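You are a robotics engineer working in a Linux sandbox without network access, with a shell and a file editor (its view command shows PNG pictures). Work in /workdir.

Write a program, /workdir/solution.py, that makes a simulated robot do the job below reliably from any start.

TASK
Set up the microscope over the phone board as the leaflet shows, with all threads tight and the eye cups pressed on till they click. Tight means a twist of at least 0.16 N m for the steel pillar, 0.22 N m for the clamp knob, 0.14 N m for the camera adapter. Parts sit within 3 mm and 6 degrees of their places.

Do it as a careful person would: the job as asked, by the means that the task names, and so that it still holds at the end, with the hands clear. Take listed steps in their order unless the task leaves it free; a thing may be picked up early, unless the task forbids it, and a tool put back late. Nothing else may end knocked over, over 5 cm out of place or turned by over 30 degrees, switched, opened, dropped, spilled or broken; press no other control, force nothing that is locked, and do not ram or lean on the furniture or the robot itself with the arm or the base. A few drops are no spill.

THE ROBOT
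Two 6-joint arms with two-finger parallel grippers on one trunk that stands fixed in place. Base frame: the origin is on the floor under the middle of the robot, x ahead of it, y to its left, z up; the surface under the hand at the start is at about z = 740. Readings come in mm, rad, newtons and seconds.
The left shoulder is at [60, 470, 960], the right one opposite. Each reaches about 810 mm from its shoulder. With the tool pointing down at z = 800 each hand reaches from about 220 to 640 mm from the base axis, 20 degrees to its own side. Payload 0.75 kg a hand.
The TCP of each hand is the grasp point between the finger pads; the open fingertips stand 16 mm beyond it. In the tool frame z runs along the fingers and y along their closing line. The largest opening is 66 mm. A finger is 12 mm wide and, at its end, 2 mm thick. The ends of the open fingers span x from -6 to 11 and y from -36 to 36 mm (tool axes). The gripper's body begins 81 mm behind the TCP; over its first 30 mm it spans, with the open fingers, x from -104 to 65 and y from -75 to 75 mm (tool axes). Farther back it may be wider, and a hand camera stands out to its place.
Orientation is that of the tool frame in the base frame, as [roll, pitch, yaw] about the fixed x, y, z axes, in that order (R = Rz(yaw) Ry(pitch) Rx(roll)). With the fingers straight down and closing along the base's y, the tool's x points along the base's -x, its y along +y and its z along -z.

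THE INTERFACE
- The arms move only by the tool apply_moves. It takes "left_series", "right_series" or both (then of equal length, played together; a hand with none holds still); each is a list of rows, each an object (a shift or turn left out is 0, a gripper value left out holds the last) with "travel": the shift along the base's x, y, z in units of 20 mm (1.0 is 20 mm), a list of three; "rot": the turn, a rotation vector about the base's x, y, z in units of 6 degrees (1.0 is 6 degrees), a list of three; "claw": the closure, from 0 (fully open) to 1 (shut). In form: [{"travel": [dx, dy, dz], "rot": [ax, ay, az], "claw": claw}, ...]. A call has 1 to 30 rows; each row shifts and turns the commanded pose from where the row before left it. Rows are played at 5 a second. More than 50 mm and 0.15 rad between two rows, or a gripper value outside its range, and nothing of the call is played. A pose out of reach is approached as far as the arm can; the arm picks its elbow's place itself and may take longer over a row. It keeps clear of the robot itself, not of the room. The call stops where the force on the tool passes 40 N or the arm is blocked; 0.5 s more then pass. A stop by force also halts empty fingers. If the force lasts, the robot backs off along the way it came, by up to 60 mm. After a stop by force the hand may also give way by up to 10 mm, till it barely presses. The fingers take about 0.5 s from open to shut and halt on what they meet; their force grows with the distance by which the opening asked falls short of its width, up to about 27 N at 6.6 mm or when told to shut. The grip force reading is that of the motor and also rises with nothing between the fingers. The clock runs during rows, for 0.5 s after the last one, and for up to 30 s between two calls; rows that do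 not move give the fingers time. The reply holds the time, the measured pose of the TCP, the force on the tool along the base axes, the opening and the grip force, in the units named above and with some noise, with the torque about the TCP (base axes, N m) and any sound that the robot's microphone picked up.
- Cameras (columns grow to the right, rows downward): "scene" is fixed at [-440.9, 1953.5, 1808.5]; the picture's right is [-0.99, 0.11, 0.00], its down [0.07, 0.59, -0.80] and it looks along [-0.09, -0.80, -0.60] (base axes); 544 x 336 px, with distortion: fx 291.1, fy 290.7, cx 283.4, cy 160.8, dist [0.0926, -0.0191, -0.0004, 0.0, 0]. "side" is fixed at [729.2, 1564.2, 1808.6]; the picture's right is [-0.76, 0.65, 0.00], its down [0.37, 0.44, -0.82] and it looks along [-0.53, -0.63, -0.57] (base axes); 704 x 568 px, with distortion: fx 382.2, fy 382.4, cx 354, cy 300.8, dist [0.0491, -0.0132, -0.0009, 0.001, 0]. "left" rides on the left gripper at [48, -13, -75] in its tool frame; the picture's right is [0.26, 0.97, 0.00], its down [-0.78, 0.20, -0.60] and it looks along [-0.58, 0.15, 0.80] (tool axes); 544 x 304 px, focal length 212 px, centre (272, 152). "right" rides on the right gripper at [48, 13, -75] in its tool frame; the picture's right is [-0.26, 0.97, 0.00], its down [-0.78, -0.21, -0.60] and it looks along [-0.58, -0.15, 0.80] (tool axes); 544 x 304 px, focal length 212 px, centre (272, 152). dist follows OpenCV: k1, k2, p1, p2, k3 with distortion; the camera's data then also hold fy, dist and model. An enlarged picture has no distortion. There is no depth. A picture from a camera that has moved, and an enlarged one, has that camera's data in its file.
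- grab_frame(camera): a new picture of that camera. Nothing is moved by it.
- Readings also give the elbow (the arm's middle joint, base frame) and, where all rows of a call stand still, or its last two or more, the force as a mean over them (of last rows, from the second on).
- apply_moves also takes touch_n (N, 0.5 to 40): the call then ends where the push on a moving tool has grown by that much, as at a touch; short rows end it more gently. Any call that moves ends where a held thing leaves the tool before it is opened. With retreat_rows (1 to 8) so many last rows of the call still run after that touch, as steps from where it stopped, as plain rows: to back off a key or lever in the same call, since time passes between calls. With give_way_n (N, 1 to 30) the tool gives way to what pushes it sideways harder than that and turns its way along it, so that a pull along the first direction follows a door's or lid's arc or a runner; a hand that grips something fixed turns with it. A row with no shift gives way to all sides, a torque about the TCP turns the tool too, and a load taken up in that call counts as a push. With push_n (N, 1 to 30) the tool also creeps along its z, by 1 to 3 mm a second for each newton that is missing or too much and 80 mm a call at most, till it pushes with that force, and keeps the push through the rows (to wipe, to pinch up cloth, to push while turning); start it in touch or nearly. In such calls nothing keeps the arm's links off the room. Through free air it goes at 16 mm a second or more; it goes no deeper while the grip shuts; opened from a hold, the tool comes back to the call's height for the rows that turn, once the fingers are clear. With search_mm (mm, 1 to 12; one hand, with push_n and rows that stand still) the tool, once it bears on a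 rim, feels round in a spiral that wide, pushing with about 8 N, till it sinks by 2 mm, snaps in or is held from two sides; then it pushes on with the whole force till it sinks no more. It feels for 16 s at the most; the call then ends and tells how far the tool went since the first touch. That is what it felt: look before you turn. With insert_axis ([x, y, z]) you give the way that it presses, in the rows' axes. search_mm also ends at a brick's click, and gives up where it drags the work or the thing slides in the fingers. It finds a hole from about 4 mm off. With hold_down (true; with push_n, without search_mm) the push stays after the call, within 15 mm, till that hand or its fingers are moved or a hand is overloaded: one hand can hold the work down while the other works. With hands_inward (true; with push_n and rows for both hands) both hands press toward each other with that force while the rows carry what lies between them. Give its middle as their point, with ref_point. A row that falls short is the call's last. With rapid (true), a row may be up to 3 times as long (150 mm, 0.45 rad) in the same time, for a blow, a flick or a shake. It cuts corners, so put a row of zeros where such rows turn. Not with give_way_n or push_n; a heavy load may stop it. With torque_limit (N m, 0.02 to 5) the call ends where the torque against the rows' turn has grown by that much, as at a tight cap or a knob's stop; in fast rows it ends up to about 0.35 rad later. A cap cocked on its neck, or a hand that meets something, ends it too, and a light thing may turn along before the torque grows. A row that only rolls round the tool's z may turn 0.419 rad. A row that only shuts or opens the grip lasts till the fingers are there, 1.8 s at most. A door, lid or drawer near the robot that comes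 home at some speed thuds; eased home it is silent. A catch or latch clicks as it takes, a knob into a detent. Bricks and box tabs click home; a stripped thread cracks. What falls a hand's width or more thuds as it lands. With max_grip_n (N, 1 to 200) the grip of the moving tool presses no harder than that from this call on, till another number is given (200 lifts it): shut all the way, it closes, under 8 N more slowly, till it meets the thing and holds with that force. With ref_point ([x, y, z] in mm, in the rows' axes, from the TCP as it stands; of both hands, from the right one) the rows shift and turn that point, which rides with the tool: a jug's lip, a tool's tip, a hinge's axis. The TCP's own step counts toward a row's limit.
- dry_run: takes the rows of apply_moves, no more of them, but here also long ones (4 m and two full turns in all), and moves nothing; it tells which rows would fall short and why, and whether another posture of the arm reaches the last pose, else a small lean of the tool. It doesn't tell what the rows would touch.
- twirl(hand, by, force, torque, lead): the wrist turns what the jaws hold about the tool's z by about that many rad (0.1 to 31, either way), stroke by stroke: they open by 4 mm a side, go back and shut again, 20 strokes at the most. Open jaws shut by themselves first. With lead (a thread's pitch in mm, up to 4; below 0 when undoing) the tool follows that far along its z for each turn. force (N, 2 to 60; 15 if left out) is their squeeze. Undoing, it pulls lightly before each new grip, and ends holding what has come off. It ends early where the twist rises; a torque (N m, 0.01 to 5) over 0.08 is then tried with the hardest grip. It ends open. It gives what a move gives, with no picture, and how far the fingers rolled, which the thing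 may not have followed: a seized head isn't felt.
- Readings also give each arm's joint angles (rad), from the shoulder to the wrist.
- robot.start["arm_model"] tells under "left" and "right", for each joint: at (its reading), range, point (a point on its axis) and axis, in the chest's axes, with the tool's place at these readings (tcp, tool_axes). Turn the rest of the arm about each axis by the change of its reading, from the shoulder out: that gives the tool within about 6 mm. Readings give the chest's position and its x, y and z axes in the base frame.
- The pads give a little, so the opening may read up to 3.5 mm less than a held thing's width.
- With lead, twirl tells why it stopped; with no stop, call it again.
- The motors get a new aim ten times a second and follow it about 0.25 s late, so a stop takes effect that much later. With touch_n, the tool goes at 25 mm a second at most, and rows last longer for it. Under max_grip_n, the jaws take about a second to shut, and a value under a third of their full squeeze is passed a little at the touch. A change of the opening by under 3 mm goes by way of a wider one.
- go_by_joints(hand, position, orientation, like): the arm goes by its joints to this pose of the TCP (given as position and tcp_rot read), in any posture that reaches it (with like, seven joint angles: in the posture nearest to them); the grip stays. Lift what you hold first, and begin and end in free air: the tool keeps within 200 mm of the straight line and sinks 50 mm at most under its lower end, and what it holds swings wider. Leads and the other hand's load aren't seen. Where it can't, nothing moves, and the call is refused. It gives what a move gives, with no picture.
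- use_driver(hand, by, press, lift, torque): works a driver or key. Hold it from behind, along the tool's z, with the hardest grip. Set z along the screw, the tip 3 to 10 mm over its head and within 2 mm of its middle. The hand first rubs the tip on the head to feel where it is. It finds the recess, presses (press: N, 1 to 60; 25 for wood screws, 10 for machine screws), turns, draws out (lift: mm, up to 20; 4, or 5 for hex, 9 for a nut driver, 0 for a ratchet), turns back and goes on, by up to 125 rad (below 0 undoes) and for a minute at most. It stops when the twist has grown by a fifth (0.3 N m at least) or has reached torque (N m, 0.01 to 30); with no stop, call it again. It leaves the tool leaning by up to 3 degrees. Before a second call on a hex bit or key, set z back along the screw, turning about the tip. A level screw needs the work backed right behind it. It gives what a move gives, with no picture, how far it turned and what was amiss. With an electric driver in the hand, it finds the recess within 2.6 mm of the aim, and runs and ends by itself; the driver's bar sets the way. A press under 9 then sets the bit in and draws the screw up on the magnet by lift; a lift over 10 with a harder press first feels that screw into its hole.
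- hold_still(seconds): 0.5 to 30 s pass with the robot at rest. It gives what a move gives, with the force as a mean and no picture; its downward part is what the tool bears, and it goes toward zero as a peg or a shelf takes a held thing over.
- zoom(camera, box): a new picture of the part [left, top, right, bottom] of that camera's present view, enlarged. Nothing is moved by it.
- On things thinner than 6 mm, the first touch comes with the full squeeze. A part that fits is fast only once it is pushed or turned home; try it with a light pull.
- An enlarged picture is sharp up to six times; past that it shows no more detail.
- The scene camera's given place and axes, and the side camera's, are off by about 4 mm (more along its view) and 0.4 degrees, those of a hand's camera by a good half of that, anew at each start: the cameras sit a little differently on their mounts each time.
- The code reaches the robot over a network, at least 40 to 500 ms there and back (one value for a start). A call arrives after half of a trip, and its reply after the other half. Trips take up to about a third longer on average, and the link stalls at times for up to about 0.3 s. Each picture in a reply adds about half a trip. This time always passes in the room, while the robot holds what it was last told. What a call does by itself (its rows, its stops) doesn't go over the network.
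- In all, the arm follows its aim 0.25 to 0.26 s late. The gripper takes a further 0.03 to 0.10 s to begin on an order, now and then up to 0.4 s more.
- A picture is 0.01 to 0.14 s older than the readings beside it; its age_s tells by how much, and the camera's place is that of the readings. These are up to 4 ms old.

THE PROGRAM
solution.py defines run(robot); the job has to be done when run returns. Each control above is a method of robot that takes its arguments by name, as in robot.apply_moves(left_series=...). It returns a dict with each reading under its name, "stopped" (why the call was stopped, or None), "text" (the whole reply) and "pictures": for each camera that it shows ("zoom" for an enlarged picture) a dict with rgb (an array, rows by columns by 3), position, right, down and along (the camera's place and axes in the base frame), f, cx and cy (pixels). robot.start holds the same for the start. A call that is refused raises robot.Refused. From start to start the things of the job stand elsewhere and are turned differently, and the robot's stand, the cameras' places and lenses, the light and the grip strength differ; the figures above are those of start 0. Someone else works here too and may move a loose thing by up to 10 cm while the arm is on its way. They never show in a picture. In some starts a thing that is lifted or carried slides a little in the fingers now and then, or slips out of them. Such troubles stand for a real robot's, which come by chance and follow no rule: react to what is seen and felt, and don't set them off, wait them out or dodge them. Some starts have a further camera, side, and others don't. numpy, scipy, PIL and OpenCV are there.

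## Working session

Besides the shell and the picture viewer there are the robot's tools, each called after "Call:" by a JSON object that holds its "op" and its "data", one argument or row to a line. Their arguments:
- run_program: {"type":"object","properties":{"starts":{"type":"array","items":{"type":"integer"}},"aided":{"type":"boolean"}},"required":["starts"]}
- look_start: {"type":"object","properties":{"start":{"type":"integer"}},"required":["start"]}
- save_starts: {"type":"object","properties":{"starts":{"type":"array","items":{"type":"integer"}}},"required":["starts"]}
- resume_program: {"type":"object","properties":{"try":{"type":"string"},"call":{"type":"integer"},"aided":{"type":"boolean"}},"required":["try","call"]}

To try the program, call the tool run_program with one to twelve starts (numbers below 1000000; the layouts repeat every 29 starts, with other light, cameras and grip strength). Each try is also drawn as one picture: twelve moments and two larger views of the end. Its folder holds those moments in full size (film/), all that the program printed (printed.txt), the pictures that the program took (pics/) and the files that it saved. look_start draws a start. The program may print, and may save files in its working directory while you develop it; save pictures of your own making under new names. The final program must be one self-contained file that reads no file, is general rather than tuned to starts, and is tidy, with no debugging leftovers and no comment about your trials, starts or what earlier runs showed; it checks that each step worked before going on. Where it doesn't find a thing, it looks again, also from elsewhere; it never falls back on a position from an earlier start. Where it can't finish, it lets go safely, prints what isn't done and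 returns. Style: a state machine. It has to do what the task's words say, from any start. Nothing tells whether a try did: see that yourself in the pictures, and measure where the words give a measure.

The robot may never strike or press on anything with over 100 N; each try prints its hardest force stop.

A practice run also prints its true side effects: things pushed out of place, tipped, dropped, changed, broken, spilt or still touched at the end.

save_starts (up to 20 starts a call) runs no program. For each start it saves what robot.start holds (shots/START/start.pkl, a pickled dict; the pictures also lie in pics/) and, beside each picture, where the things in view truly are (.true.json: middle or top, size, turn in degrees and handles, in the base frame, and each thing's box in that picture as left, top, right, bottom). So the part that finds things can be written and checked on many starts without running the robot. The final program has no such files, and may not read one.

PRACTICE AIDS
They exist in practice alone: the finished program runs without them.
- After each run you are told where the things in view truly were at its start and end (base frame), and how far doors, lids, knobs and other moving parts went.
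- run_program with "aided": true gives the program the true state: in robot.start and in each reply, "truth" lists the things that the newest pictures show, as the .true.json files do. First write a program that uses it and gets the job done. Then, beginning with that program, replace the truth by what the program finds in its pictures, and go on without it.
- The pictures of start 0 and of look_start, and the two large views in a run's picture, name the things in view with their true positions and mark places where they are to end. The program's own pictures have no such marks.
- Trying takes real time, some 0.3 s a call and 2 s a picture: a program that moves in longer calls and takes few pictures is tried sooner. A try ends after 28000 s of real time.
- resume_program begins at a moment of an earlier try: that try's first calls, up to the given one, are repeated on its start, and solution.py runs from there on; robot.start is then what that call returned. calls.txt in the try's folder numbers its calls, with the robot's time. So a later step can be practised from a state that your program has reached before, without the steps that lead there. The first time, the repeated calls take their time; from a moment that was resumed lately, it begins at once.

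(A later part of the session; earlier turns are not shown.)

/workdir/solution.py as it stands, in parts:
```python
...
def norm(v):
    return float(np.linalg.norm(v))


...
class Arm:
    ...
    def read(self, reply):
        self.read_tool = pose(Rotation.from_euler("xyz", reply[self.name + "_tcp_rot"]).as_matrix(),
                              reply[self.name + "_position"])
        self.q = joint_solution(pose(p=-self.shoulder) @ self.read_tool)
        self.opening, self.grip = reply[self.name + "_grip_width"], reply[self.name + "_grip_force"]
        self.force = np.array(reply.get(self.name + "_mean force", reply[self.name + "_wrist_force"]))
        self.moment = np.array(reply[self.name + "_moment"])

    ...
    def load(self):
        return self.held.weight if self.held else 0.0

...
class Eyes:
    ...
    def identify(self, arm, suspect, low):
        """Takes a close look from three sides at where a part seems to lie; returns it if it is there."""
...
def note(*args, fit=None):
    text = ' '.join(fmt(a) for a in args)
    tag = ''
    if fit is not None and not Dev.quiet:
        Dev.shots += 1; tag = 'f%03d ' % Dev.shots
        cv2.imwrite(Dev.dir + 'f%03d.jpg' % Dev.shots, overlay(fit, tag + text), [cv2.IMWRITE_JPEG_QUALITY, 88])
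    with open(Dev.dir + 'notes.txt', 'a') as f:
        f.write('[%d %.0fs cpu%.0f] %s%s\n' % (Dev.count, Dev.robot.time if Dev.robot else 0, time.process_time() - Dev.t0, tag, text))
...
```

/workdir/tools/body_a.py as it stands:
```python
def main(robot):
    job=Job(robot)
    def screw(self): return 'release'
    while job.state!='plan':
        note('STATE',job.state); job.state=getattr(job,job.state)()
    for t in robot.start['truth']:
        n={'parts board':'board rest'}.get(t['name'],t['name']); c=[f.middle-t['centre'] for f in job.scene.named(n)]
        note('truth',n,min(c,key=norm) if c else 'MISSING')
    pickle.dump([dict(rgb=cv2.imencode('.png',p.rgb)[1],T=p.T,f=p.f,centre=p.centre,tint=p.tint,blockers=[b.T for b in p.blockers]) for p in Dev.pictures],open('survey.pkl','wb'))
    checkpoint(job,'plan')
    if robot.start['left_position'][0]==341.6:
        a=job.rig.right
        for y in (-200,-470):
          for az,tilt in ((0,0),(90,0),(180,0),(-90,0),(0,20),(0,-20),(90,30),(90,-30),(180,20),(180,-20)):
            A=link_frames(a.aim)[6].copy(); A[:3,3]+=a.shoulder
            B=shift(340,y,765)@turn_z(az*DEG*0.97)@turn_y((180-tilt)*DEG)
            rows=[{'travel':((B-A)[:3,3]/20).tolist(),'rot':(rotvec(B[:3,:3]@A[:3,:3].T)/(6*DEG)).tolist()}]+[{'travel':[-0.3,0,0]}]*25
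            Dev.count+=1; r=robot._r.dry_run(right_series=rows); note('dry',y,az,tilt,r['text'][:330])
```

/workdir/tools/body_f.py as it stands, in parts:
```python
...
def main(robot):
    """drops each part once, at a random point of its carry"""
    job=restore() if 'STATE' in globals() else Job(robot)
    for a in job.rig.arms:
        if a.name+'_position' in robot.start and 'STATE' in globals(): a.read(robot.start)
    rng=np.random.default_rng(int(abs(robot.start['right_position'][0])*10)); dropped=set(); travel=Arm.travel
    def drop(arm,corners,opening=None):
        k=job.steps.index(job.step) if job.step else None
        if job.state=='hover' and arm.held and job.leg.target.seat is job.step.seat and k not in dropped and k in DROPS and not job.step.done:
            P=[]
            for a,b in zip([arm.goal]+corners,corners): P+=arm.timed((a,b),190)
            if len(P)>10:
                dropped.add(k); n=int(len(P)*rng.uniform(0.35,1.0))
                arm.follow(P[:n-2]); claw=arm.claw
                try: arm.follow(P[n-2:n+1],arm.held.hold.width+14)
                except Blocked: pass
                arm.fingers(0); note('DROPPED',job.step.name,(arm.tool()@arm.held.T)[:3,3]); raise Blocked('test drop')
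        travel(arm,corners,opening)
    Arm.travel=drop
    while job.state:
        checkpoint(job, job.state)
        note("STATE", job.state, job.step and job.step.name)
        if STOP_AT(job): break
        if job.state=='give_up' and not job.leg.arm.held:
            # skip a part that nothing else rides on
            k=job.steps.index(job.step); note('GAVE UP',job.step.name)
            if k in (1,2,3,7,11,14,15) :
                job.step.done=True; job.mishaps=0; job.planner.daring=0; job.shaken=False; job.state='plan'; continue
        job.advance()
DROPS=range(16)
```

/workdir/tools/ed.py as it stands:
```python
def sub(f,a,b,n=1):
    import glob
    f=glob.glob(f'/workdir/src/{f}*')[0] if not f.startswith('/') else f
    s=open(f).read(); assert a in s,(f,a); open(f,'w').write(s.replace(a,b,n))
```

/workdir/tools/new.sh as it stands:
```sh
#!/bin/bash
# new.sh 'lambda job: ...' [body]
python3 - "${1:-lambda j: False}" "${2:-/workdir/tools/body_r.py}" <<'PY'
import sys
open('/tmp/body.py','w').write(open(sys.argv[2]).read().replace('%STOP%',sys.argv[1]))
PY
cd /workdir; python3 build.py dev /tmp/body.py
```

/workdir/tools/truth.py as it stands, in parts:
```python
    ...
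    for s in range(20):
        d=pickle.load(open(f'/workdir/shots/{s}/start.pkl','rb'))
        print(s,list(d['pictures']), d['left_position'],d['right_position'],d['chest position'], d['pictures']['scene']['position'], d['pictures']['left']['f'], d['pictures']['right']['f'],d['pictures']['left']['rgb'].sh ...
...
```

View /tmp/m.png

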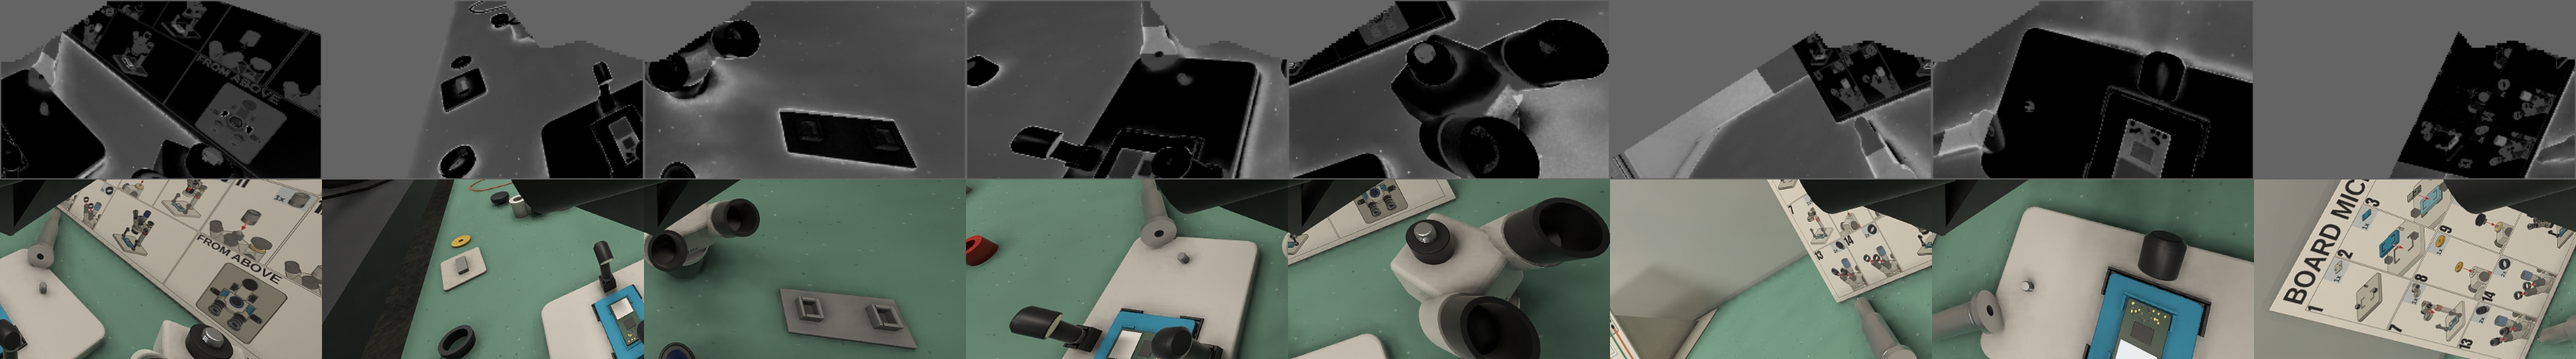

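```bash
cd /workdir; cat > /tmp/e.py <<'E'
from ed import sub
sub('90','((140, 0.42), (260, 0.42), (1000, 0.25)):','((140, 0.42), (260, 0.42), (1000, 0.25), (200, 0.0)):')
sub('90','found = self.hands.eyes.identify(arm, suspect, self.edges)','found = self.hands.eyes.identify(arm, suspect, self.edges, 0.62 - 0.02 * self.mishaps)')
sub('80','def identify(self, arm, suspect, low):','def identify(self, arm, suspect, low, least):')
sub('80','''        """Takes a close look from three sides at where a part seems to lie; returns it if it is there."""''','''        """Takes a close look from three sides at where a part seems to lie; returns the part if the
        `least` share of its edges is there."""''')
sub('80','if share > 0.55), None)','if share > least), None)')
E
tools/py /tmp/e.py
tools/py - <<'E'
import pickle,re
sets={0:(1,6,11),5:(0,2,8),6:(1,3,12),7:(2,6,14),13:(1,4,10),14:(3,5,9),17:(0,6,13),2:(1,7,15),8:(2,4,11),10:(3,6,10),11:(1,5,9),15:(0,8,14)}
tab={}
for s,d in sets.items():
    st=pickle.load(open(f'/workdir/shots/{s}/start.pkl','rb'))
    tab[tuple(round(float(x),1) for x in list(st['right_position'])+list(st['left_position']))]=d
src=open('/workdir/tools/body_f.py').read()
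src=src.replace("if job.state=='give_up' and not job.leg.arm.held:","if job.state=='give_up' and job.step and not any(a.held for a in job.rig.arms):")
src=src.replace("    rng=np.random","    here=np.r_[robot.start['right_position'],robot.start['left_position']] if 'STATE' not in globals() else np.zeros(6)\n    DROPS=SETS[min(SETS,key=lambda k:norm(here-k))] if 'STATE' not in globals() else (); note('DROPS',DROPS)\n    rng=np.random")
src=src.replace("DROPS=range(16)","SETS="+repr(tab))
open('/workdir/tools/body_g.py','w').write(src)
E
cat tools/body_g.py | head -12; bash tools/new.sh 'lambda j: False' tools/body_g.py; tools/py tools/smoke.py 2>&1 | tail -3; head -30 tools/smoke.py; python3 -c "import ast;ast.parse(open('/workdir/solution.py').read())"
```

```text
STOP_AT = %STOP%
def main(robot):
    """drops each part once, at a random point of its carry"""
    job=restore() if 'STATE' in globals() else Job(robot)
    for a in job.rig.arms:
        if a.name+'_position' in robot.start and 'STATE' in globals(): a.read(robot.start)
    here=np.r_[robot.start['right_position'],robot.start['left_position']] if 'STATE' not in globals() else np.zeros(6)
    DROPS=SETS[min(SETS,key=lambda k:norm(here-k))] if 'STATE' not in globals() else (); note('DROPS',DROPS)
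    rng=np.random.default_rng(int(abs(robot.start['right_position'][0])*10)); dropped=set(); travel=Arm.travel
    def drop(arm,corners,opening=None):
        k=job.steps.index(job.step) if job.step else None
        if job.state=='hover' and arm.held and job.leg.target.seat is job.step.seat and k not in dropped and k in DROPS and not job.step.done:
3179 lines
    run=sys.argv[1]; every=int(sys.argv[2]) if len(sys.argv)>2 else 1
        ~~~~~~~~^^^
IndexError: list index out of range
"""smoke.py RUN: advances each saved state of a run once, offline, to catch crashes"""
from rp import *
import time,traceback,io,contextlib
run=sys.argv[1]; every=int(sys.argv[2]) if len(sys.argv)>2 else 1
fs=sorted(glob.glob('/workdir/runs/%s/state_*'%run.replace('_','_start'))); seen={}
for f in fs:
    c,tag=re.search(r'state_(\d+)_(.*)\.pkl',f).groups(); seen[tag]=seen.get(tag,0)+1
    if tag in('find_base','calibrate','survey') or (seen[tag]-1)%every: continue
    job=at(run,int(c),True); job=S.restore(open(f,'rb').read())
    try:
        with contextlib.redirect_stdout(io.StringIO()): steps(job,1)
    except Exception: print(c,tag,traceback.format_exc()[-400:])
print(seen)
```

Call:
{"op": "run_program", "data": {
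  "starts": [0,5,6,7,13,14,17,2,8,10,11,15],
  "aided": true
}}

```text
start 0: the program ran to its end; ended at 2792 s after 1464 calls; force stops 0; side effects: none; picture: runs/045_start0/film.png
truly, at the start (base frame, mm): stage mat middle [319.0, 42.0, 745.0], turned -136.0 degrees; phone board middle [395.0, 301.0, 754.0], turned -53.0 degrees; red collar middle [662.0, 104.0, 752.0], turned -96.0 degrees; focus arm middle [533.0, 160.0, 760.0], turned -79.0 degrees; brass washer middle [339.0, 136.0, 742.0], turned 10.0 degrees; microscope head middle [386.0, -227.0, 804.0], turned 97.0 degrees; eyepiece middle [463.0, -360.0, 765.0], turned -115.0 degrees; eyepiece middle [605.0, -320.0, 765.0], turned -155.0 degrees; blue camera middle [492.0, -520.0, 767.0], turned -161.0 degrees; spot lamp middle [694.0, -357.0, 753.0], turned 54.0 degrees; spot lamp middle [281.0, -260.0, 748.0], turned -39.0 degrees; steel pillar middle [677.0, 208.0, 826.0], turned -98.0 degrees; clamp knob middle [372.0, 195.0, 751.0], turned 15.0 degrees; eye cup middle [573.0, -416.0, 748.0], turned -81.0 degrees; eye cup middle [537.0, -212.0, 748.0], turned -26.0 degrees; camera adapter middle [352.0, -351.0, 757.0], turned 141.0 degrees
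truly, at the end (base frame, mm): stage mat middle [503.0, -65.0, 763.0], turned -90.0 degrees; phone board middle [503.0, -64.0, 768.0], turned -91.0 degrees; red collar middle [593.0, -66.0, 865.0], turned 68.0 degrees; focus arm middle [541.0, -65.0, 898.0], turned -91.0 degrees; brass washer middle [593.0, -65.0, 920.0], turned -62.0 degrees; microscope head middle [491.0, -64.0, 914.0], turned -90.0 degrees; eyepiece middle [458.0, -96.0, 973.0], turned -74.0 degrees; eyepiece middle [458.0, -34.0, 973.0], turned -163.0 degrees; blue camera middle [515.0, -64.0, 1003.0], turned 64.0 degrees; spot lamp middle [503.0, -4.0, 798.0], turned -91.0 degrees; spot lamp middle [503.0, -127.0, 798.0], turned 90.0 degrees; steel pillar middle [593.0, -66.0, 845.0], turned 113.0 degrees; clamp knob middle [593.0, -66.0, 934.0], turned 8.0 degrees; eye cup middle [443.0, -96.0, 995.0], turned 97.0 degrees; eye cup middle [443.0, -34.0, 995.0], turned 36.0 degrees; camera adapter middle [515.0, -64.0, 979.0], turned 142.0 degrees
In the state 'hover': test drop.
In the state 'hover': test drop.
In the state 'hover': the microscope head sits badly in the hand.
In the state 'hover': test drop.
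In the state 'take': the eye cup is not where it was.

start 5: the simulator could not run this start; take another

start 6: the simulator could not run this start; take another

start 7: the program ran to its end; ended at 3072 s after 1593 calls; force stops 0; side effects: none; picture: runs/045_start7/film.png
truly, at the start (base frame, mm): stage mat middle [333.0, 378.0, 745.0], turned -135.0 degrees; phone board middle [432.0, 188.0, 754.0], turned -99.0 degrees; red collar middle [663.0, -86.0, 752.0], turned -164.0 degrees; focus arm middle [607.0, 194.0, 760.0], turned 82.0 degrees; brass washer middle [330.0, 191.0, 742.0], turned 171.0 degrees; microscope head middle [636.0, -234.0, 804.0], turned -97.0 degrees; eyepiece middle [390.0, -519.0, 765.0], turned 145.0 degrees; eyepiece middle [681.0, -416.0, 765.0], turned -145.0 degrees; blue camera middle [500.0, -425.0, 767.0], turned -69.0 degrees; spot lamp middle [405.0, -213.0, 748.0], turned 5.0 degrees; spot lamp middle [376.0, -418.0, 748.0], turned 78.0 degrees; steel pillar middle [586.0, 328.0, 826.0], turned -147.0 degrees; clamp knob middle [421.0, 77.0, 751.0], turned 33.0 degrees; eye cup middle [539.0, -220.0, 748.0], turned -35.0 degrees; camera adapter middle [403.0, -302.0, 757.0], turned 40.0 degrees; parts board middle [432.0, 188.0, 746.0], turned -99.0 degrees
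truly, at the end (base frame, mm): stage mat middle [504.0, -65.0, 763.0], turned 90.0 degrees; phone board middle [504.0, -65.0, 768.0], turned -91.0 degrees; red collar middle [594.0, -66.0, 865.0], turned -120.0 degrees; focus arm middle [541.0, -66.0, 898.0], turned -90.0 degrees; brass washer middle [593.0, -67.0, 920.0], turned 119.0 degrees; microscope head middle [492.0, -67.0, 914.0], turned -89.0 degrees; eyepiece middle [459.0, -98.0, 973.0], turned 154.0 degrees; eyepiece middle [458.0, -36.0, 973.0], turned -124.0 degrees; blue camera middle [515.0, -66.0, 1003.0], turned 38.0 degrees; spot lamp middle [504.0, -127.0, 798.0], turned 90.0 degrees; spot lamp middle [504.0, -4.0, 798.0], turned -90.0 degrees; steel pillar middle [594.0, -66.0, 845.0], turned 107.0 degrees; clamp knob middle [594.0, -66.0, 934.0], turned 3.0 degrees; eye cup middle [444.0, -98.0, 995.0], turned 139.0 degrees; eye cup middle [443.0, -36.0, 995.0], turned 153.0 degrees; camera adapter middle [515.0, -66.0, 979.0], turned 40.0 degrees
In the state 'hover': test drop.
In the state 'hover': test drop.
In the state 'hover': the microscope head sits badly in the hand.
In the state 'hover': test drop.
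In the state 'take': the eye cup is not where it was.

start 13: the program ran to its end; ended at 1613 s after 797 calls; force stops 0; side effects: ms arm is still touched; picture: runs/045_start13/film.png
truly, at the start (base frame, mm): stage mat middle [352.0, 154.0, 745.0], turned 82.0 degrees; phone board middle [375.0, 278.0, 754.0], turned -101.0 degrees; red collar middle [673.0, -97.0, 752.0], turned 99.0 degrees; focus arm middle [556.0, 264.0, 760.0], turned 122.0 degrees; brass washer middle [292.0, 324.0, 742.0], turned -131.0 degrees; microscope head middle [619.0, -254.0, 804.0], turned -23.0 degrees; eyepiece middle [289.0, -12.0, 765.0], turned -113.0 degrees; eyepiece middle [434.0, -328.0, 765.0], turned -163.0 degrees; blue camera middle [463.0, -419.0, 767.0], turned -148.0 degrees; spot lamp middle [351.0, -398.0, 748.0], turned -63.0 degrees; spot lamp middle [504.0, -497.0, 748.0], turned 43.0 degrees; steel pillar middle [428.0, 134.0, 826.0], turned 103.0 degrees; clamp knob middle [445.0, 382.0, 751.0], turned 57.0 degrees; eye cup middle [355.0, -201.0, 748.0], turned -65.0 degrees; eye cup middle [425.0, -224.0, 748.0], turned 154.0 degrees; camera adapter middle [500.0, -350.0, 757.0], turned 64.0 degrees
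truly, at the end (base frame, mm): stage mat middle [503.0, -66.0, 763.0], turned 89.0 degrees; phone board middle [503.0, -66.0, 768.0], turned -91.0 degrees; red collar middle [593.0, -67.0, 866.0], turned 98.0 degrees; focus arm middle [256.0, -424.0, 1066.0], turned -93.0 degrees; brass washer middle [292.0, 324.0, 742.0], turned -131.0 degrees; microscope head middle [664.0, -310.0, 804.0], turned -19.0 degrees; eyepiece middle [289.0, -12.0, 765.0], turned -113.0 degrees; eyepiece middle [434.0, -328.0, 765.0], turned -163.0 degrees; blue camera middle [463.0, -419.0, 767.0], turned -148.0 degrees; spot lamp middle [502.0, -127.0, 798.0], turned 89.0 degrees; spot lamp middle [503.0, -5.0, 798.0], turned -91.0 degrees; steel pillar middle [592.0, -67.0, 845.0], turned -165.0 degrees; clamp knob middle [445.0, 382.0, 751.0], turned 57.0 degrees; eye cup middle [355.0, -201.0, 748.0], turned -65.0 degrees; eye cup middle [425.0, -224.0, 748.0], turned 154.0 degrees; camera adapter middle [500.0, -350.0, 757.0], turned 64.0 degrees
In the state 'hover': test drop.
In the state 'hover': test drop.
In the state 'take': the microscope head is not where it was.
In the state 'put': the right arm cannot go straight on.
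In the state 'recover': the right arm cannot go straight on.
In the state 'recover': the right arm cannot go straight on.
In the state 'recover': the right arm cannot go straight on.
In the state 'recover': the right arm cannot go straight on.
In the state 'recover': the right arm cannot go straight on.
In the state 'recover': the right arm cannot go straight on.
In the state 'recover': the right arm cannot go straight on.
In the state 'give_up': the right arm cannot go straight on.

start 14: the simulator could not run this start; take another

start 17: the program ran to its end; ended at 2863 s after 1475 calls; force stops 0; side effects: none; picture: runs/045_start17/film.png
truly, at the start (base frame, mm): stage mat middle [320.0, 155.0, 745.0], turned -99.0 degrees; phone board middle [346.0, 315.0, 754.0], turned -88.0 degrees; red collar middle [353.0, 36.0, 752.0], turned 44.0 degrees; focus arm middle [494.0, 125.0, 760.0], turned 80.0 degrees; brass washer middle [370.0, -222.0, 742.0], turned 69.0 degrees; microscope head middle [349.0, -475.0, 804.0], turned -99.0 degrees; eyepiece middle [353.0, -99.0, 765.0], turned -70.0 degrees; eyepiece middle [637.0, -405.0, 765.0], turned 5.0 degrees; blue camera middle [304.0, -290.0, 767.0], turned -167.0 degrees; spot lamp middle [480.0, -204.0, 748.0], turned -53.0 degrees; spot lamp middle [374.0, -358.0, 748.0], turned 176.0 degrees; steel pillar middle [640.0, 90.0, 826.0], turned 87.0 degrees; clamp knob middle [587.0, 384.0, 751.0], turned 15.0 degrees; eye cup middle [307.0, -33.0, 748.0], turned -29.0 degrees; eye cup middle [508.0, -451.0, 748.0], turned -125.0 degrees; camera adapter middle [445.0, -417.0, 757.0], turned 13.0 degrees
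truly, at the end (base frame, mm): stage mat middle [504.0, -66.0, 763.0], turned -90.0 degrees; phone board middle [504.0, -65.0, 768.0], turned -91.0 degrees; red collar middle [593.0, -66.0, 865.0], turned 72.0 degrees; focus arm middle [541.0, -65.0, 898.0], turned -91.0 degrees; brass washer middle [593.0, -66.0, 920.0], turned -59.0 degrees; microscope head middle [491.0, -65.0, 914.0], turned -90.0 degrees; eyepiece middle [458.0, -96.0, 973.0], turned 90.0 degrees; eyepiece middle [458.0, -34.0, 973.0], turned 11.0 degrees; blue camera middle [515.0, -64.0, 1003.0], turned 105.0 degrees; spot lamp middle [504.0, -4.0, 798.0], turned -90.0 degrees; spot lamp middle [503.0, -127.0, 798.0], turned 91.0 degrees; steel pillar middle [593.0, -66.0, 845.0], turned -15.0 degrees; clamp knob middle [593.0, -66.0, 934.0], turned 47.0 degrees; eye cup middle [443.0, -34.0, 995.0], turned -113.0 degrees; eye cup middle [443.0, -96.0, 995.0], turned -68.0 degrees; camera adapter middle [515.0, -65.0, 979.0], turned -167.0 degrees
In the state 'hover': test drop.
In the state 'take': the focus arm is not where it was.
In the state 'hover': test drop.
In the state 'hover': the focus arm sits badly in the hand.
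In the state 'hover': the focus arm sits badly in the hand.
In the state 'hover': test drop.

start 2: the program ran to its end; ended at 4564 s after 2186 calls; force stops 0; side effects: none; picture: runs/045_start2/film.png
truly, at the start (base frame, mm): stage mat middle [412.0, 347.0, 745.0], turned -148.0 degrees; phone board middle [374.0, 188.0, 754.0], turned -89.0 degrees; red collar middle [577.0, 69.0, 752.0], turned 41.0 degrees; focus arm middle [598.0, 213.0, 760.0], turned 125.0 degrees; brass washer middle [480.0, -283.0, 742.0], turned 161.0 degrees; microscope head middle [618.0, -241.0, 804.0], turned -177.0 degrees; eyepiece middle [415.0, -432.0, 765.0], turned -14.0 degrees; eyepiece middle [302.0, -70.0, 765.0], turned -54.0 degrees; blue camera middle [361.0, -343.0, 767.0], turned -112.0 degrees; spot lamp middle [268.0, -239.0, 748.0], turned -168.0 degrees; spot lamp middle [601.0, -482.0, 748.0], turned -91.0 degrees; steel pillar middle [403.0, 68.0, 826.0], turned 153.0 degrees; clamp knob middle [632.0, 379.0, 751.0], turned 57.0 degrees; eye cup middle [693.0, -391.0, 748.0], turned 69.0 degrees; eye cup middle [414.0, -216.0, 748.0], turned -20.0 degrees; camera adapter middle [463.0, -491.0, 757.0], turned 67.0 degrees
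truly, at the end (base frame, mm): stage mat middle [503.0, -66.0, 763.0], turned 90.0 degrees; phone board middle [503.0, -66.0, 768.0], turned -91.0 degrees; red collar middle [593.0, -66.0, 865.0], turned -78.0 degrees; focus arm middle [541.0, -65.0, 898.0], turned -91.0 degrees; microscope head middle [491.0, -65.0, 914.0], turned -90.0 degrees; eyepiece middle [458.0, -95.0, 973.0], turned 18.0 degrees; eyepiece middle [458.0, -34.0, 972.0], turned 8.0 degrees; blue camera middle [514.0, -65.0, 1003.0], turned -7.0 degrees; spot lamp middle [503.0, -127.0, 798.0], turned 90.0 degrees; spot lamp middle [503.0, -4.0, 798.0], turned -91.0 degrees; steel pillar middle [593.0, -66.0, 845.0], turned -148.0 degrees; clamp knob middle [593.0, -66.0, 934.0], turned 138.0 degrees; eye cup middle [443.0, -34.0, 995.0], turned 174.0 degrees; eye cup middle [689.0, -166.0, 758.0], turned 85.0 degrees; camera adapter middle [515.0, -65.0, 979.0], turned -69.0 degrees; orange lead middle [378.0, 527.0, 742.0]
In the state 'hover': test drop.
In the state 'hover': the focus arm sits badly in the hand.
In the state 'hover': test drop.
In the state 'take': the microscope head is not where it was.
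In the state 'hover': test drop.
In the state 'seek': the eye cup was not found again.
In the state 'seek': the eye cup was not found again.
In the state 'seek': the eye cup was not found again.
In the state 'seek': the eye cup was not found again.
In the state 'seek': the eye cup was not found again.
In the state 'seek': the eye cup was not found again.
In the state 'seek': the eye cup was not found again.

start 8: the program ran to its end; ended at 3026 s after 1395 calls; force stops 0; side effects: none; picture: runs/045_start8/film.png
truly, at the start (base frame, mm): stage mat middle [283.0, -178.0, 745.0], turned 129.0 degrees; phone board middle [319.0, 244.0, 754.0], turned -61.0 degrees; red collar middle [284.0, 44.0, 752.0], turned 178.0 degrees; focus arm middle [480.0, 251.0, 760.0], turned -68.0 degrees; microscope head middle [579.0, -308.0, 804.0], turned 83.0 degrees; eyepiece middle [615.0, -56.0, 765.0], turned -113.0 degrees; eyepiece middle [302.0, -369.0, 765.0], turned -107.0 degrees; blue camera middle [506.0, -589.0, 767.0], turned 14.0 degrees; spot lamp middle [408.0, -324.0, 748.0], turned 56.0 degrees; spot lamp middle [416.0, -449.0, 748.0], turned -43.0 degrees; steel pillar middle [583.0, 14.0, 826.0], turned -142.0 degrees; clamp knob middle [364.0, 135.0, 751.0], turned 4.0 degrees; eye cup middle [243.0, -438.0, 748.0], turned 148.0 degrees; eye cup middle [288.0, -43.0, 748.0], turned 1.0 degrees; camera adapter middle [407.0, -245.0, 757.0], turned -57.0 degrees; parts board middle [319.0, 244.0, 746.0], turned -61.0 degrees
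truly, at the end (base frame, mm): stage mat middle [452.0, -117.0, 763.0], turned -91.0 degrees; phone board middle [452.0, -117.0, 768.0], turned -92.0 degrees; red collar middle [542.0, -118.0, 865.0], turned 89.0 degrees; focus arm middle [490.0, -117.0, 898.0], turned -91.0 degrees; brass washer middle [542.0, -118.0, 920.0], turned -130.0 degrees; microscope head middle [440.0, -116.0, 915.0], turned -90.0 degrees; eyepiece middle [407.0, -147.0, 973.0], turned -98.0 degrees; eyepiece middle [407.0, -85.0, 973.0], turned -111.0 degrees; blue camera middle [464.0, -116.0, 1003.0], turned -23.0 degrees; spot lamp middle [452.0, -178.0, 798.0], turned 91.0 degrees; spot lamp middle [453.0, -55.0, 798.0], turned -90.0 degrees; steel pillar middle [542.0, -118.0, 845.0], turned -23.0 degrees; clamp knob middle [542.0, -118.0, 934.0], turned -59.0 degrees; eye cup middle [392.0, -147.0, 995.0], turned 98.0 degrees; eye cup middle [392.0, -85.0, 995.0], turned 63.0 degrees; camera adapter middle [464.0, -116.0, 979.0], turned -42.0 degrees
In the state 'hover': test drop.
In the state 'take': the steel pillar slipped out.
In the state 'hover': test drop.
In the state 'take': the steel pillar slipped out.
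In the state 'hover': test drop.

start 10: the program did not end by itself; ended at 219 s after 107 calls; force stops 0; side effects: none; picture: runs/045_start10/film.png
truly, at the start (base frame, mm): stage mat middle [274.0, 171.0, 745.0], turned -1.0 degrees; phone board middle [296.0, 303.0, 754.0], turned -82.0 degrees; red collar middle [373.0, 417.0, 752.0], turned 0.0 degrees; focus arm middle [516.0, 247.0, 760.0], turned 101.0 degrees; brass washer middle [618.0, -63.0, 742.0], turned -88.0 degrees; microscope head middle [394.0, -292.0, 804.0], turned 85.0 degrees; eyepiece middle [542.0, -242.0, 765.0], turned -177.0 degrees; eyepiece middle [247.0, -363.0, 765.0], turned -96.0 degrees; blue camera middle [241.0, -194.0, 767.0], turned -169.0 degrees; spot lamp middle [507.0, -525.0, 748.0], turned -122.0 degrees; spot lamp middle [321.0, -130.0, 748.0], turned -62.0 degrees; steel pillar middle [327.0, 87.0, 826.0], turned 127.0 degrees; clamp knob middle [523.0, 407.0, 751.0], turned 78.0 degrees; eye cup middle [658.0, -320.0, 748.0], turned -22.0 degrees; eye cup middle [319.0, -418.0, 748.0], turned 168.0 degrees; camera adapter middle [255.0, -60.0, 757.0], turned 139.0 degrees
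truly, at the end (base frame, mm): stage mat middle [274.0, 171.0, 745.0], turned -1.0 degrees; phone board middle [296.0, 303.0, 754.0], turned -82.0 degrees; red collar middle [373.0, 417.0, 752.0], turned 0.0 degrees; focus arm middle [516.0, 247.0, 760.0], turned 101.0 degrees; brass washer middle [618.0, -63.0, 742.0], turned -88.0 degrees; microscope head middle [394.0, -292.0, 804.0], turned 85.0 degrees; eyepiece middle [542.0, -242.0, 765.0], turned -177.0 degrees; eyepiece middle [247.0, -363.0, 765.0], turned -96.0 degrees; blue camera middle [241.0, -194.0, 767.0], turned -169.0 degrees; spot lamp middle [507.0, -525.0, 748.0], turned -122.0 degrees; spot lamp middle [321.0, -130.0, 748.0], turned -62.0 degrees; steel pillar middle [327.0, 87.0, 826.0], turned 127.0 degrees; clamp knob middle [523.0, 407.0, 751.0], turned 78.0 degrees; eye cup middle [658.0, -320.0, 748.0], turned -22.0 degrees; eye cup middle [319.0, -418.0, 748.0], turned 168.0 degrees; camera adapter middle [255.0, -60.0, 757.0], turned 139.0 degrees

start 11: the simulator could not run this start; take another

start 15: the program ran to its end; ended at 401 s after 201 calls; force stops 0; side effects: none; picture: runs/045_start15/film.png
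truly, at the start (base frame, mm): stage mat middle [340.0, 365.0, 745.0], turned 157.0 degrees; phone board middle [327.0, 248.0, 754.0], turned -89.0 degrees; red collar middle [447.0, 380.0, 752.0], turned 69.0 degrees; focus arm middle [536.0, 146.0, 760.0], turned -165.0 degrees; brass washer middle [638.0, 59.0, 742.0], turned 103.0 degrees; microscope head middle [586.0, -235.0, 804.0], turned -172.0 degrees; eyepiece middle [373.0, -224.0, 765.0], turned 42.0 degrees; eyepiece middle [290.0, -1.0, 765.0], turned -157.0 degrees; blue camera middle [483.0, -419.0, 767.0], turned -36.0 degrees; spot lamp middle [460.0, -525.0, 748.0], turned -167.0 degrees; spot lamp middle [603.0, -339.0, 748.0], turned 0.0 degrees; steel pillar middle [656.0, 185.0, 826.0], turned 30.0 degrees; clamp knob middle [556.0, 363.0, 751.0], turned 129.0 degrees; eye cup middle [367.0, 143.0, 748.0], turned -69.0 degrees; eye cup middle [370.0, -142.0, 748.0], turned 169.0 degrees; camera adapter middle [477.0, -216.0, 757.0], turned 166.0 degrees
truly, at the end (base frame, mm): stage mat middle [527.0, -28.0, 773.0], turned 87.0 degrees; phone board middle [327.0, 248.0, 754.0], turned -89.0 degrees; red collar middle [447.0, 380.0, 752.0], turned 69.0 degrees; focus arm middle [536.0, 146.0, 760.0], turned -165.0 degrees; brass washer middle [638.0, 59.0, 742.0], turned 103.0 degrees; microscope head middle [307.0, -168.0, 804.0], turned -31.0 degrees; eyepiece middle [373.0, -224.0, 765.0], turned 42.0 degrees; eyepiece middle [290.0, -1.0, 765.0], turned -157.0 degrees; blue camera middle [483.0, -419.0, 767.0], turned -36.0 degrees; spot lamp middle [460.0, -525.0, 748.0], turned -167.0 degrees; spot lamp middle [603.0, -339.0, 748.0], turned 0.0 degrees; steel pillar middle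 [656.0, 185.0, 826.0], turned 30.0 degrees; clamp knob middle [556.0, 363.0, 751.0], turned 129.0 degrees; eye cup middle [367.0, 143.0, 748.0], turned -69.0 degrees; eye cup middle [370.0, -142.0, 748.0], turned 169.0 degrees; camera adapter middle [477.0, -216.0, 757.0], turned 166.0 degrees
In the state 'hover': test drop.
In the state 'plan': no way was found to bring the stage mat to its place.
In the state 'plan': no way was found to bring the stage mat to its place.
In the state 'plan': no way was found to bring the stage mat to its place.
In the state 'plan': no way was found to bring the stage mat to its place.
In the state 'plan': no way was found to bring the stage mat to its place.
In the state 'plan': no way was found to bring the stage mat to its place.
In the state 'plan': no way was found to bring the stage mat to its place.
```

```bash
cd /workdir; ls -d runs/045*; for s in 10 5 6 14 11; do echo "== $s"; ls runs/045_start$s 2>/dev/null | grep -v '^f[0-9]\|state_' | tr '\n' ' '; tail -3 runs/045_start$s/printed.txt 2>/dev/null; tail -3 runs/045_start$s/notes.txt 2>/dev/null | cut -c1-200; tail -2 runs/045_start$s/calls.txt 2>/dev/null | cut -c1-200; done; df -h /workdir /tmp | cat; du -sh runs; free -m
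```

```text
runs/045_start0
runs/045_start10
runs/045_start11
runs/045_start13
runs/045_start14
runs/045_start15
runs/045_start17
runs/045_start2
runs/045_start5
runs/045_start6
runs/045_start7
runs/045_start8
== 10
calls.pkl calls.txt film film.png moves.pkl notes.txt pics printed.txt solution.py survey0107.pkl [107 218s cpu13] f022 confirm steel pillar [320.46  85.09 739.15] 0.75
[107 218s cpu13] found focus arm [461.31 239.6  740.73] 6334.91 0.82
[107 218s cpu13] found steel pillar [320.46  85.09 739.15] 4528.20 0.75
106 218.7 s zoom
107 219.0 s zoom
== 5
calls.pkl moves.pkl notes.txt pics printed.txt solution.py survey0102.pkl [102 212s cpu12] found focus arm [644.68 247.79 738.98] 5493.83 0.89
[102 212s cpu13] f024 confirm steel pillar [398.87 337.36 739.76] 0.83
[102 212s cpu13] found steel pillar [398.87 337.36 739.76] 1845.30 0.83
== 6
calls.pkl moves.pkl notes.txt pics printed.txt solution.py survey0102.pkl [102 209s cpu13] found focus arm [597.3   53.33 740.1 ] 4498.80 0.85
[102 209s cpu13] f022 confirm steel pillar [597.52 261.42 740.41] 0.75
[102 209s cpu13] found steel pillar [597.52 261.42 740.41] 1521.48 0.75
== 14
calls.pkl moves.pkl notes.txt pics printed.txt solution.py survey0104.pkl [104 213s cpu21] f025 confirm steel pillar [516.45  -5.85 739.6 ] 0.76
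[104 213s cpu22] f026 confirm steel pillar [ 512.17 -456.16  739.77] 0.29
[104 213s cpu22] found steel pillar [516.45  -5.85 739.6 ] 1396.50 0.76
== 11
calls.pkl moves.pkl notes.txt pics printed.txt solution.py survey0111.pkl [111 245s cpu82] f041 confirm phone board [575.31 449.98 751.96] 0.45
[111 245s cpu82] f042 confirm phone board [599.62 448.13 751.66] 0.32
[111 245s cpu82] f043 confirm phone board [570.32 449.27 751.85] 0.35
Filesystem      Size  Used Avail Use% Mounted on
/dev/vda        252G   16G   66G  20% /
/dev/vda        252G   16G   66G  20% /
14G	runs
               total        used        free      shared  buff/cache   available
Mem:            3984         331        3707          13         140        3653
Swap:              0           0           0
```

```bash
cd /workdir; python3 tools/verdict.py '045_*' 2>&1 | tail -20
```

```text
045_start0 base yaw -1 | 
045_start10 base yaw -58 | BAD ge mat [-5.0, 7.9, -18.0] -33 (call -0) | BAD  board [17.0, 139.9, -14.3] 66 (call -0) | t lamp:NONE | t lamp:NONE | BAD pillar [0.0, 0.0, -18.6] 0 (call -0) | BAD collar [46.0, 330.0, -114.0] 0 (call -0) | BAD us arm [217.0, 115.6, -138.0] -111 (call -0) | BAD washer [291.0, -150.0, -179.0] 0 (call -0) | BAD p knob [196.0, 320.0, -183.0] 0 (call -0) | BAD e head [121.1, -464.7, -110.2] -127 (call -0) | BAD dapter [-30.6, -212.6, -222.0] 0 (call -0) | BAD camera [-44.6, -346.6, -236.0] 0 (call -0) | epiece:NONE | epiece:NONE | ye cup:NONE | ye cup:NONE
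045_start11 base yaw -2 | BAD ge mat [-73.0, 2.2, -18.0] 37 (call -0) | BAD  board [-113.0, 201.2, -14.3] 36 (call -0) | t lamp:NONE | t lamp:NONE | BAD pillar [0.0, 0.0, -18.6] 0 (call -0) | BAD collar [-73.0, 125.0, -114.0] 0 (call -0) | BAD us arm [108.5, 155.4, -138.0] -69 (call -0) | BAD washer [98.0, -8.0, -179.0] 0 (call -0) | BAD p knob [-250.0, -42.0, -183.0] 0 (call -0) | BAD e head [177.3, -367.1, -110.2] 8 (call -0) | BAD dapter [54.6, -618.4, -222.0] 0 (call -0) | BAD camera [11.6, -350.4, -236.0] 0 (call -0) | epiece:NONE | epiece:NONE | ye cup:NONE | ye cup:NONE
045_start13 base yaw -1 | BAD us arm [-283.5, -357.6, 168.0] -2 (call -0) | BAD washer [-300.0, 391.0, -179.0] 0 (call -0) | BAD p knob [-147.0, 449.0, -183.0] 0 (call -0) | BAD e head [173.3, -244.1, -110.2] 72 (call -0) | BAD dapter [-14.4, -283.9, -222.0] 0 (call -0) | BAD camera [-51.4, -352.9, -236.0] 0 (call -0) | epiece:NONE | epiece:NONE | ye cup:NONE | ye cup:NONE
045_start14 base yaw 19 | BAD ge mat [-159.0, -55.4, -18.0] 41 (call -0) | BAD  board [-156.0, 216.6, -14.3] -50 (call -0) | t lamp:NONE | t lamp:NONE | BAD pillar [0.0, 0.0, -18.6] 0 (call -0) | BAD collar [-147.0, 104.0, -114.0] 0 (call -0) | BAD us arm [52.6, 261.3, -138.0] 71 (call -0) | BAD washer [55.0, 128.0, -179.0] 0 (call -0) | BAD p knob [-24.0, 112.0, -183.0] 0 (call -0) | BAD e head [125.7, -577.7, -110.2] 122 (call -0) | BAD dapter [28.3, -283.5, -222.0] 0 (call -0) | BAD camera [-146.7, -349.5, -236.0] 0 (call -0) | epiece:NONE | epiece:NONE | ye cup:NONE | ye cup:NONE
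045_start15 base yaw 59 | BAD ge mat [-82.4, -136.0, 10.0] -62 (call -0) | BAD  board [-282.4, 140.0, -14.3] -58 (call -0) | t lamp:NONE | t lamp:NONE | BAD pillar [0.0, 0.0, -18.6] 0 (call -0) | BAD collar [-209.0, 195.0, -114.0] 0 (call -0) | BAD us arm [-92.8, 5.9, -138.0] -134 (call -0) | BAD washer [-18.0, -126.0, -179.0] 0 (call -0) | BAD p knob [-100.0, 178.0, -183.0] 0 (call -0) | BAD e head [-296.5, -266.4, -110.2] 0 (call -0) | BAD dapter [-138.8, -334.6, -222.0] 0 (call -0) | BAD camera [-132.8, -537.6, -236.0] 0 (call -0) | epiece:NONE | epiece:NONE | ye cup:NONE | ye cup:NONE
045_start17 base yaw 0 | 
045_start2 base yaw 0 | epiece [-0.7, 2.2, 0.4] 0 (call -0) | ye cup:NONE
045_start5 base yaw 80 | BAD ge mat [-57.8, -337.3, -18.0] -44 (call -0) | BAD  board [-16.8, -107.3, -14.3] -75 (call -0) | t lamp:NONE | t lamp:NONE | BAD pillar [0.0, 0.0, -18.6] 0 (call -0) | BAD collar [72.0, -186.0, -114.0] 0 (call -0) | BAD us arm [242.9, -88.3, -138.0] -4 (call -0) | BAD washer [66.0, -32.0, -179.0] 0 (call -0) | BAD p knob [65.0, -252.0, -183.0] 0 (call -0) | BAD e head [254.1, -477.2, -110.2] -143 (call -0) | BAD dapter [68.1, -681.5, -222.0] 0 (call -0) | BAD camera [263.1, -636.5, -236.0] 0 (call -0) | epiece:NONE | epiece:NONE | ye cup:NONE | ye cup:NONE
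045_start6 base yaw 44 | BAD ge mat [-206.1, -197.7, -18.0] -43 (call -0) | BAD  board [-184.1, 7.3, -14.3] -15 (call -0) | t lamp:NONE | t lamp:NONE | BAD pillar [0.0, 0.0, -18.6] 0 (call -0) | BAD collar [-174.0, -214.0, -114.0] 0 (call -0) | BAD us arm [65.9, -125.7, -138.0] -163 (call -0) | BAD washer [-222.0, -490.0, -179.0] 0 (call -0) | BAD p knob [-181.0, -150.0, -183.0] 0 (call -0) | BAD e head [-43.9, -494.9, -110.2] -122 (call -0) | BAD dapter [-219.0, -368.3, -222.0] 0 (call -0) | BAD camera [-228.0, -715.3, -236.0] 0 (call -0) | epiece:NONE | epiece:NONE | ye cup:NONE | ye cup:NONE
045_start7 base yaw -1 | e head [-0.7, -2.1, -0.2] 2 (call -0) | BAD epiece [-2.1, -2.7, 0.4] 0 (call -0) | epiece [-0.4, -2.3, 0.4] 0 (call -0) | BAD ye cup [-1.2, -2.9, 0.0] 0 (call -0) | ye cup [0.5, -2.5, 0.0] 0 (call -0)
045_start8 base yaw -1 | 
```

```bash
cd /workdir; cat tools/harness.py; cat tools/body_r.py
```

```text
# ---------------------------------------------------------------- development harness
import pickle, time, zlib, base64, io, traceback, hashlib
np.set_printoptions(precision=2, suppress=True, linewidth=200)
class Dev:
    robot = None; count = 0; t0 = time.process_time(); shots = 0; quiet = False; dir = ''; state = ''
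def overlay(fit, text=''):
    ims = []
    for pic in fit.pictures[:4]:
        im = (255 * (pic.rgb[..., ::-1] / 255.) ** 0.7).astype(np.uint8)
        for b in fit.bodies:
            x, px, n, w, _ = pic.outline(b, fit.solids)
            if len(x) == 0: continue
            pl, cl = pic.crossings(px, n, 3); hit = (cl * np.exp(-0.5 * (pl / 1.2) ** 2)).max(1)
            for p, h in zip(px, hit):
                cv2.circle(im, tuple(np.round(p * 16).astype(int).tolist()), 12, (0, 255, 0) if h > 0.35 else (0, 0, 255), -1, cv2.LINE_AA, 4)
        ims.append(im[::-1, ::-1].copy())
    im = np.vstack(ims); cv2.putText(im, text[:70], (3, 14), 0, 0.45, (0, 255, 255), 1)
    return im
def fmt(a):
    if isinstance(a, (float, np.floating)): return '%.2f' % a
    return str(a).replace('\n', ' ')
def note(*args, fit=None):
    text = ' '.join(fmt(a) for a in args)
    tag = ''
    if fit is not None and not Dev.quiet:
        Dev.shots += 1; tag = 'f%03d ' % Dev.shots
        cv2.imwrite(Dev.dir + 'f%03d.jpg' % Dev.shots, overlay(fit, tag + text), [cv2.IMWRITE_JPEG_QUALITY, 88])
    with open(Dev.dir + 'notes.txt', 'a') as f:
        f.write('[%d %.0fs cpu%.0f] %s%s\n' % (Dev.count, Dev.robot.time if Dev.robot else 0, time.process_time() - Dev.t0, tag, text))
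class Logged:
    def __init__(self, robot):
        self._r, self.Refused, self.start, self.time, self.truth = robot, robot.Refused, robot.start, 0, []
        Dev.robot = self; self._log('start', {}, robot.start)
    def _log(self, name, kw, r):
        if isinstance(r, dict):
            self.time = r.get('time_s', self.time); self.truth = r.get('truth', self.truth)
            r = dict(r); r['pictures'] = {k: {**p, 'rgb': hashlib.md5(np.ascontiguousarray(p['rgb'])).hexdigest()} for k, p in r.get('pictures', {}).items()}
        with open(Dev.dir + 'calls.pkl', 'ab') as f: pickle.dump((name, kw, r), f)
    def __getattr__(self, name):
        def call(**kw):
            Dev.count += 1
            try: r = getattr(self._r, name)(**kw)
            except self.Refused as e:
                self._log(name, kw, str(e)); note('REFUSED', name, str(e)[:200]); raise
            self._log(name, kw, r)
            known = ('stops so far', 'time_s', 'position', 'tcp_rot', 'force', 'moment', 'grip_width', 'joint angles', 'elbow', 'chest axes', 'joints allow', 'head pan')
            odd = [l for l in r['text'].split('\n') if not any(k in l.split(':')[0] for k in known)]
            if name not in ('zoom', 'grab_frame') and (odd or r['stopped']): note('REPLY', name, r['stopped'], ' | '.join(odd)[:400])
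            return r
        return call
class Packer(pickle.Pickler):
    def persistent_id(self, o):
        if isinstance(o, Logged): return 'robot'
        if isinstance(o, Shape):
            for k, s in SHAPES.items():
                if s is o: return 'shape:' + k
        if isinstance(o, Picture): return 'none'
        if isinstance(o, type) and globals().get(o.__name__) is o and o.__module__ == Dev.__module__: return 'class:' + o.__name__
class Unpacker(pickle.Unpickler):
    def persistent_load(self, k):
        if k == 'robot': return Dev.robot
        if k == 'none': return None
        return SHAPES[k[6:]] if k.startswith('shape:') else globals()[k[6:]]
def log_move(arm, way, load, push, rows):
    with open(Dev.dir + 'moves.pkl', 'ab') as f: pickle.dump(dict(n=Dev.count, arm=arm.name, goal=arm.goal, aim=arm.aim, q=arm.q, way=way, load=load, push=push, rows=rows, trim=arm.trim, state=Dev.state), f)
def save_survey(pictures):
    pickle.dump([dict(rgb=cv2.imencode('.png',p.rgb)[1],T=p.T,f=p.f,centre=p.centre,tint=p.tint,blockers=[b.T for b in p.blockers]) for p in pictures],open(Dev.dir+'survey%04d.pkl'%Dev.count,'wb'))
def checkpoint(state, tag):
    Dev.state = tag
    with open(Dev.dir + 'state_%04d_%s.pkl' % (Dev.count, tag.replace(' ', '_')), 'wb') as f: Packer(f).dump((Dev.count, state))
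def restore(data=None):
    Dev.count, state = Unpacker(io.BytesIO(data or zlib.decompress(base64.b64decode(STATE)))).load()
    for t in state.scene.things: t.weight = WEIGHTS.get(t.name, 0.3)
    for s in state.steps: s.fit = leaflet()[state.steps.index(s)].fit
    for a in state.rig.arms:
        if a.held: a.held.__dict__.setdefault('first', None)
    if state.leg:
        for p in (state.leg.source, state.leg.target): p.__dict__.setdefault('over', p.rise + 16); p.__dict__.setdefault('then', p)
    for k, v in (('shaken', False),): state.__dict__.setdefault(k, v)
    state.scene.trunk = Scene().trunk
    return state
def run(robot):
    try: main(Logged(robot))
    except Exception: note(traceback.format_exc()); print(traceback.format_exc()[-150:])
STOP_AT = %STOP%
def main(robot):
    job=restore() if 'STATE' in globals() else Job(robot)
    for a in job.rig.arms:
        if a.name+'_position' in robot.start and 'STATE' in globals(): a.read(robot.start)
    while job.state:
        checkpoint(job, job.state)
        note("STATE", job.state, job.step and job.step.name)
        if STOP_AT(job): break
        job.advance()
```

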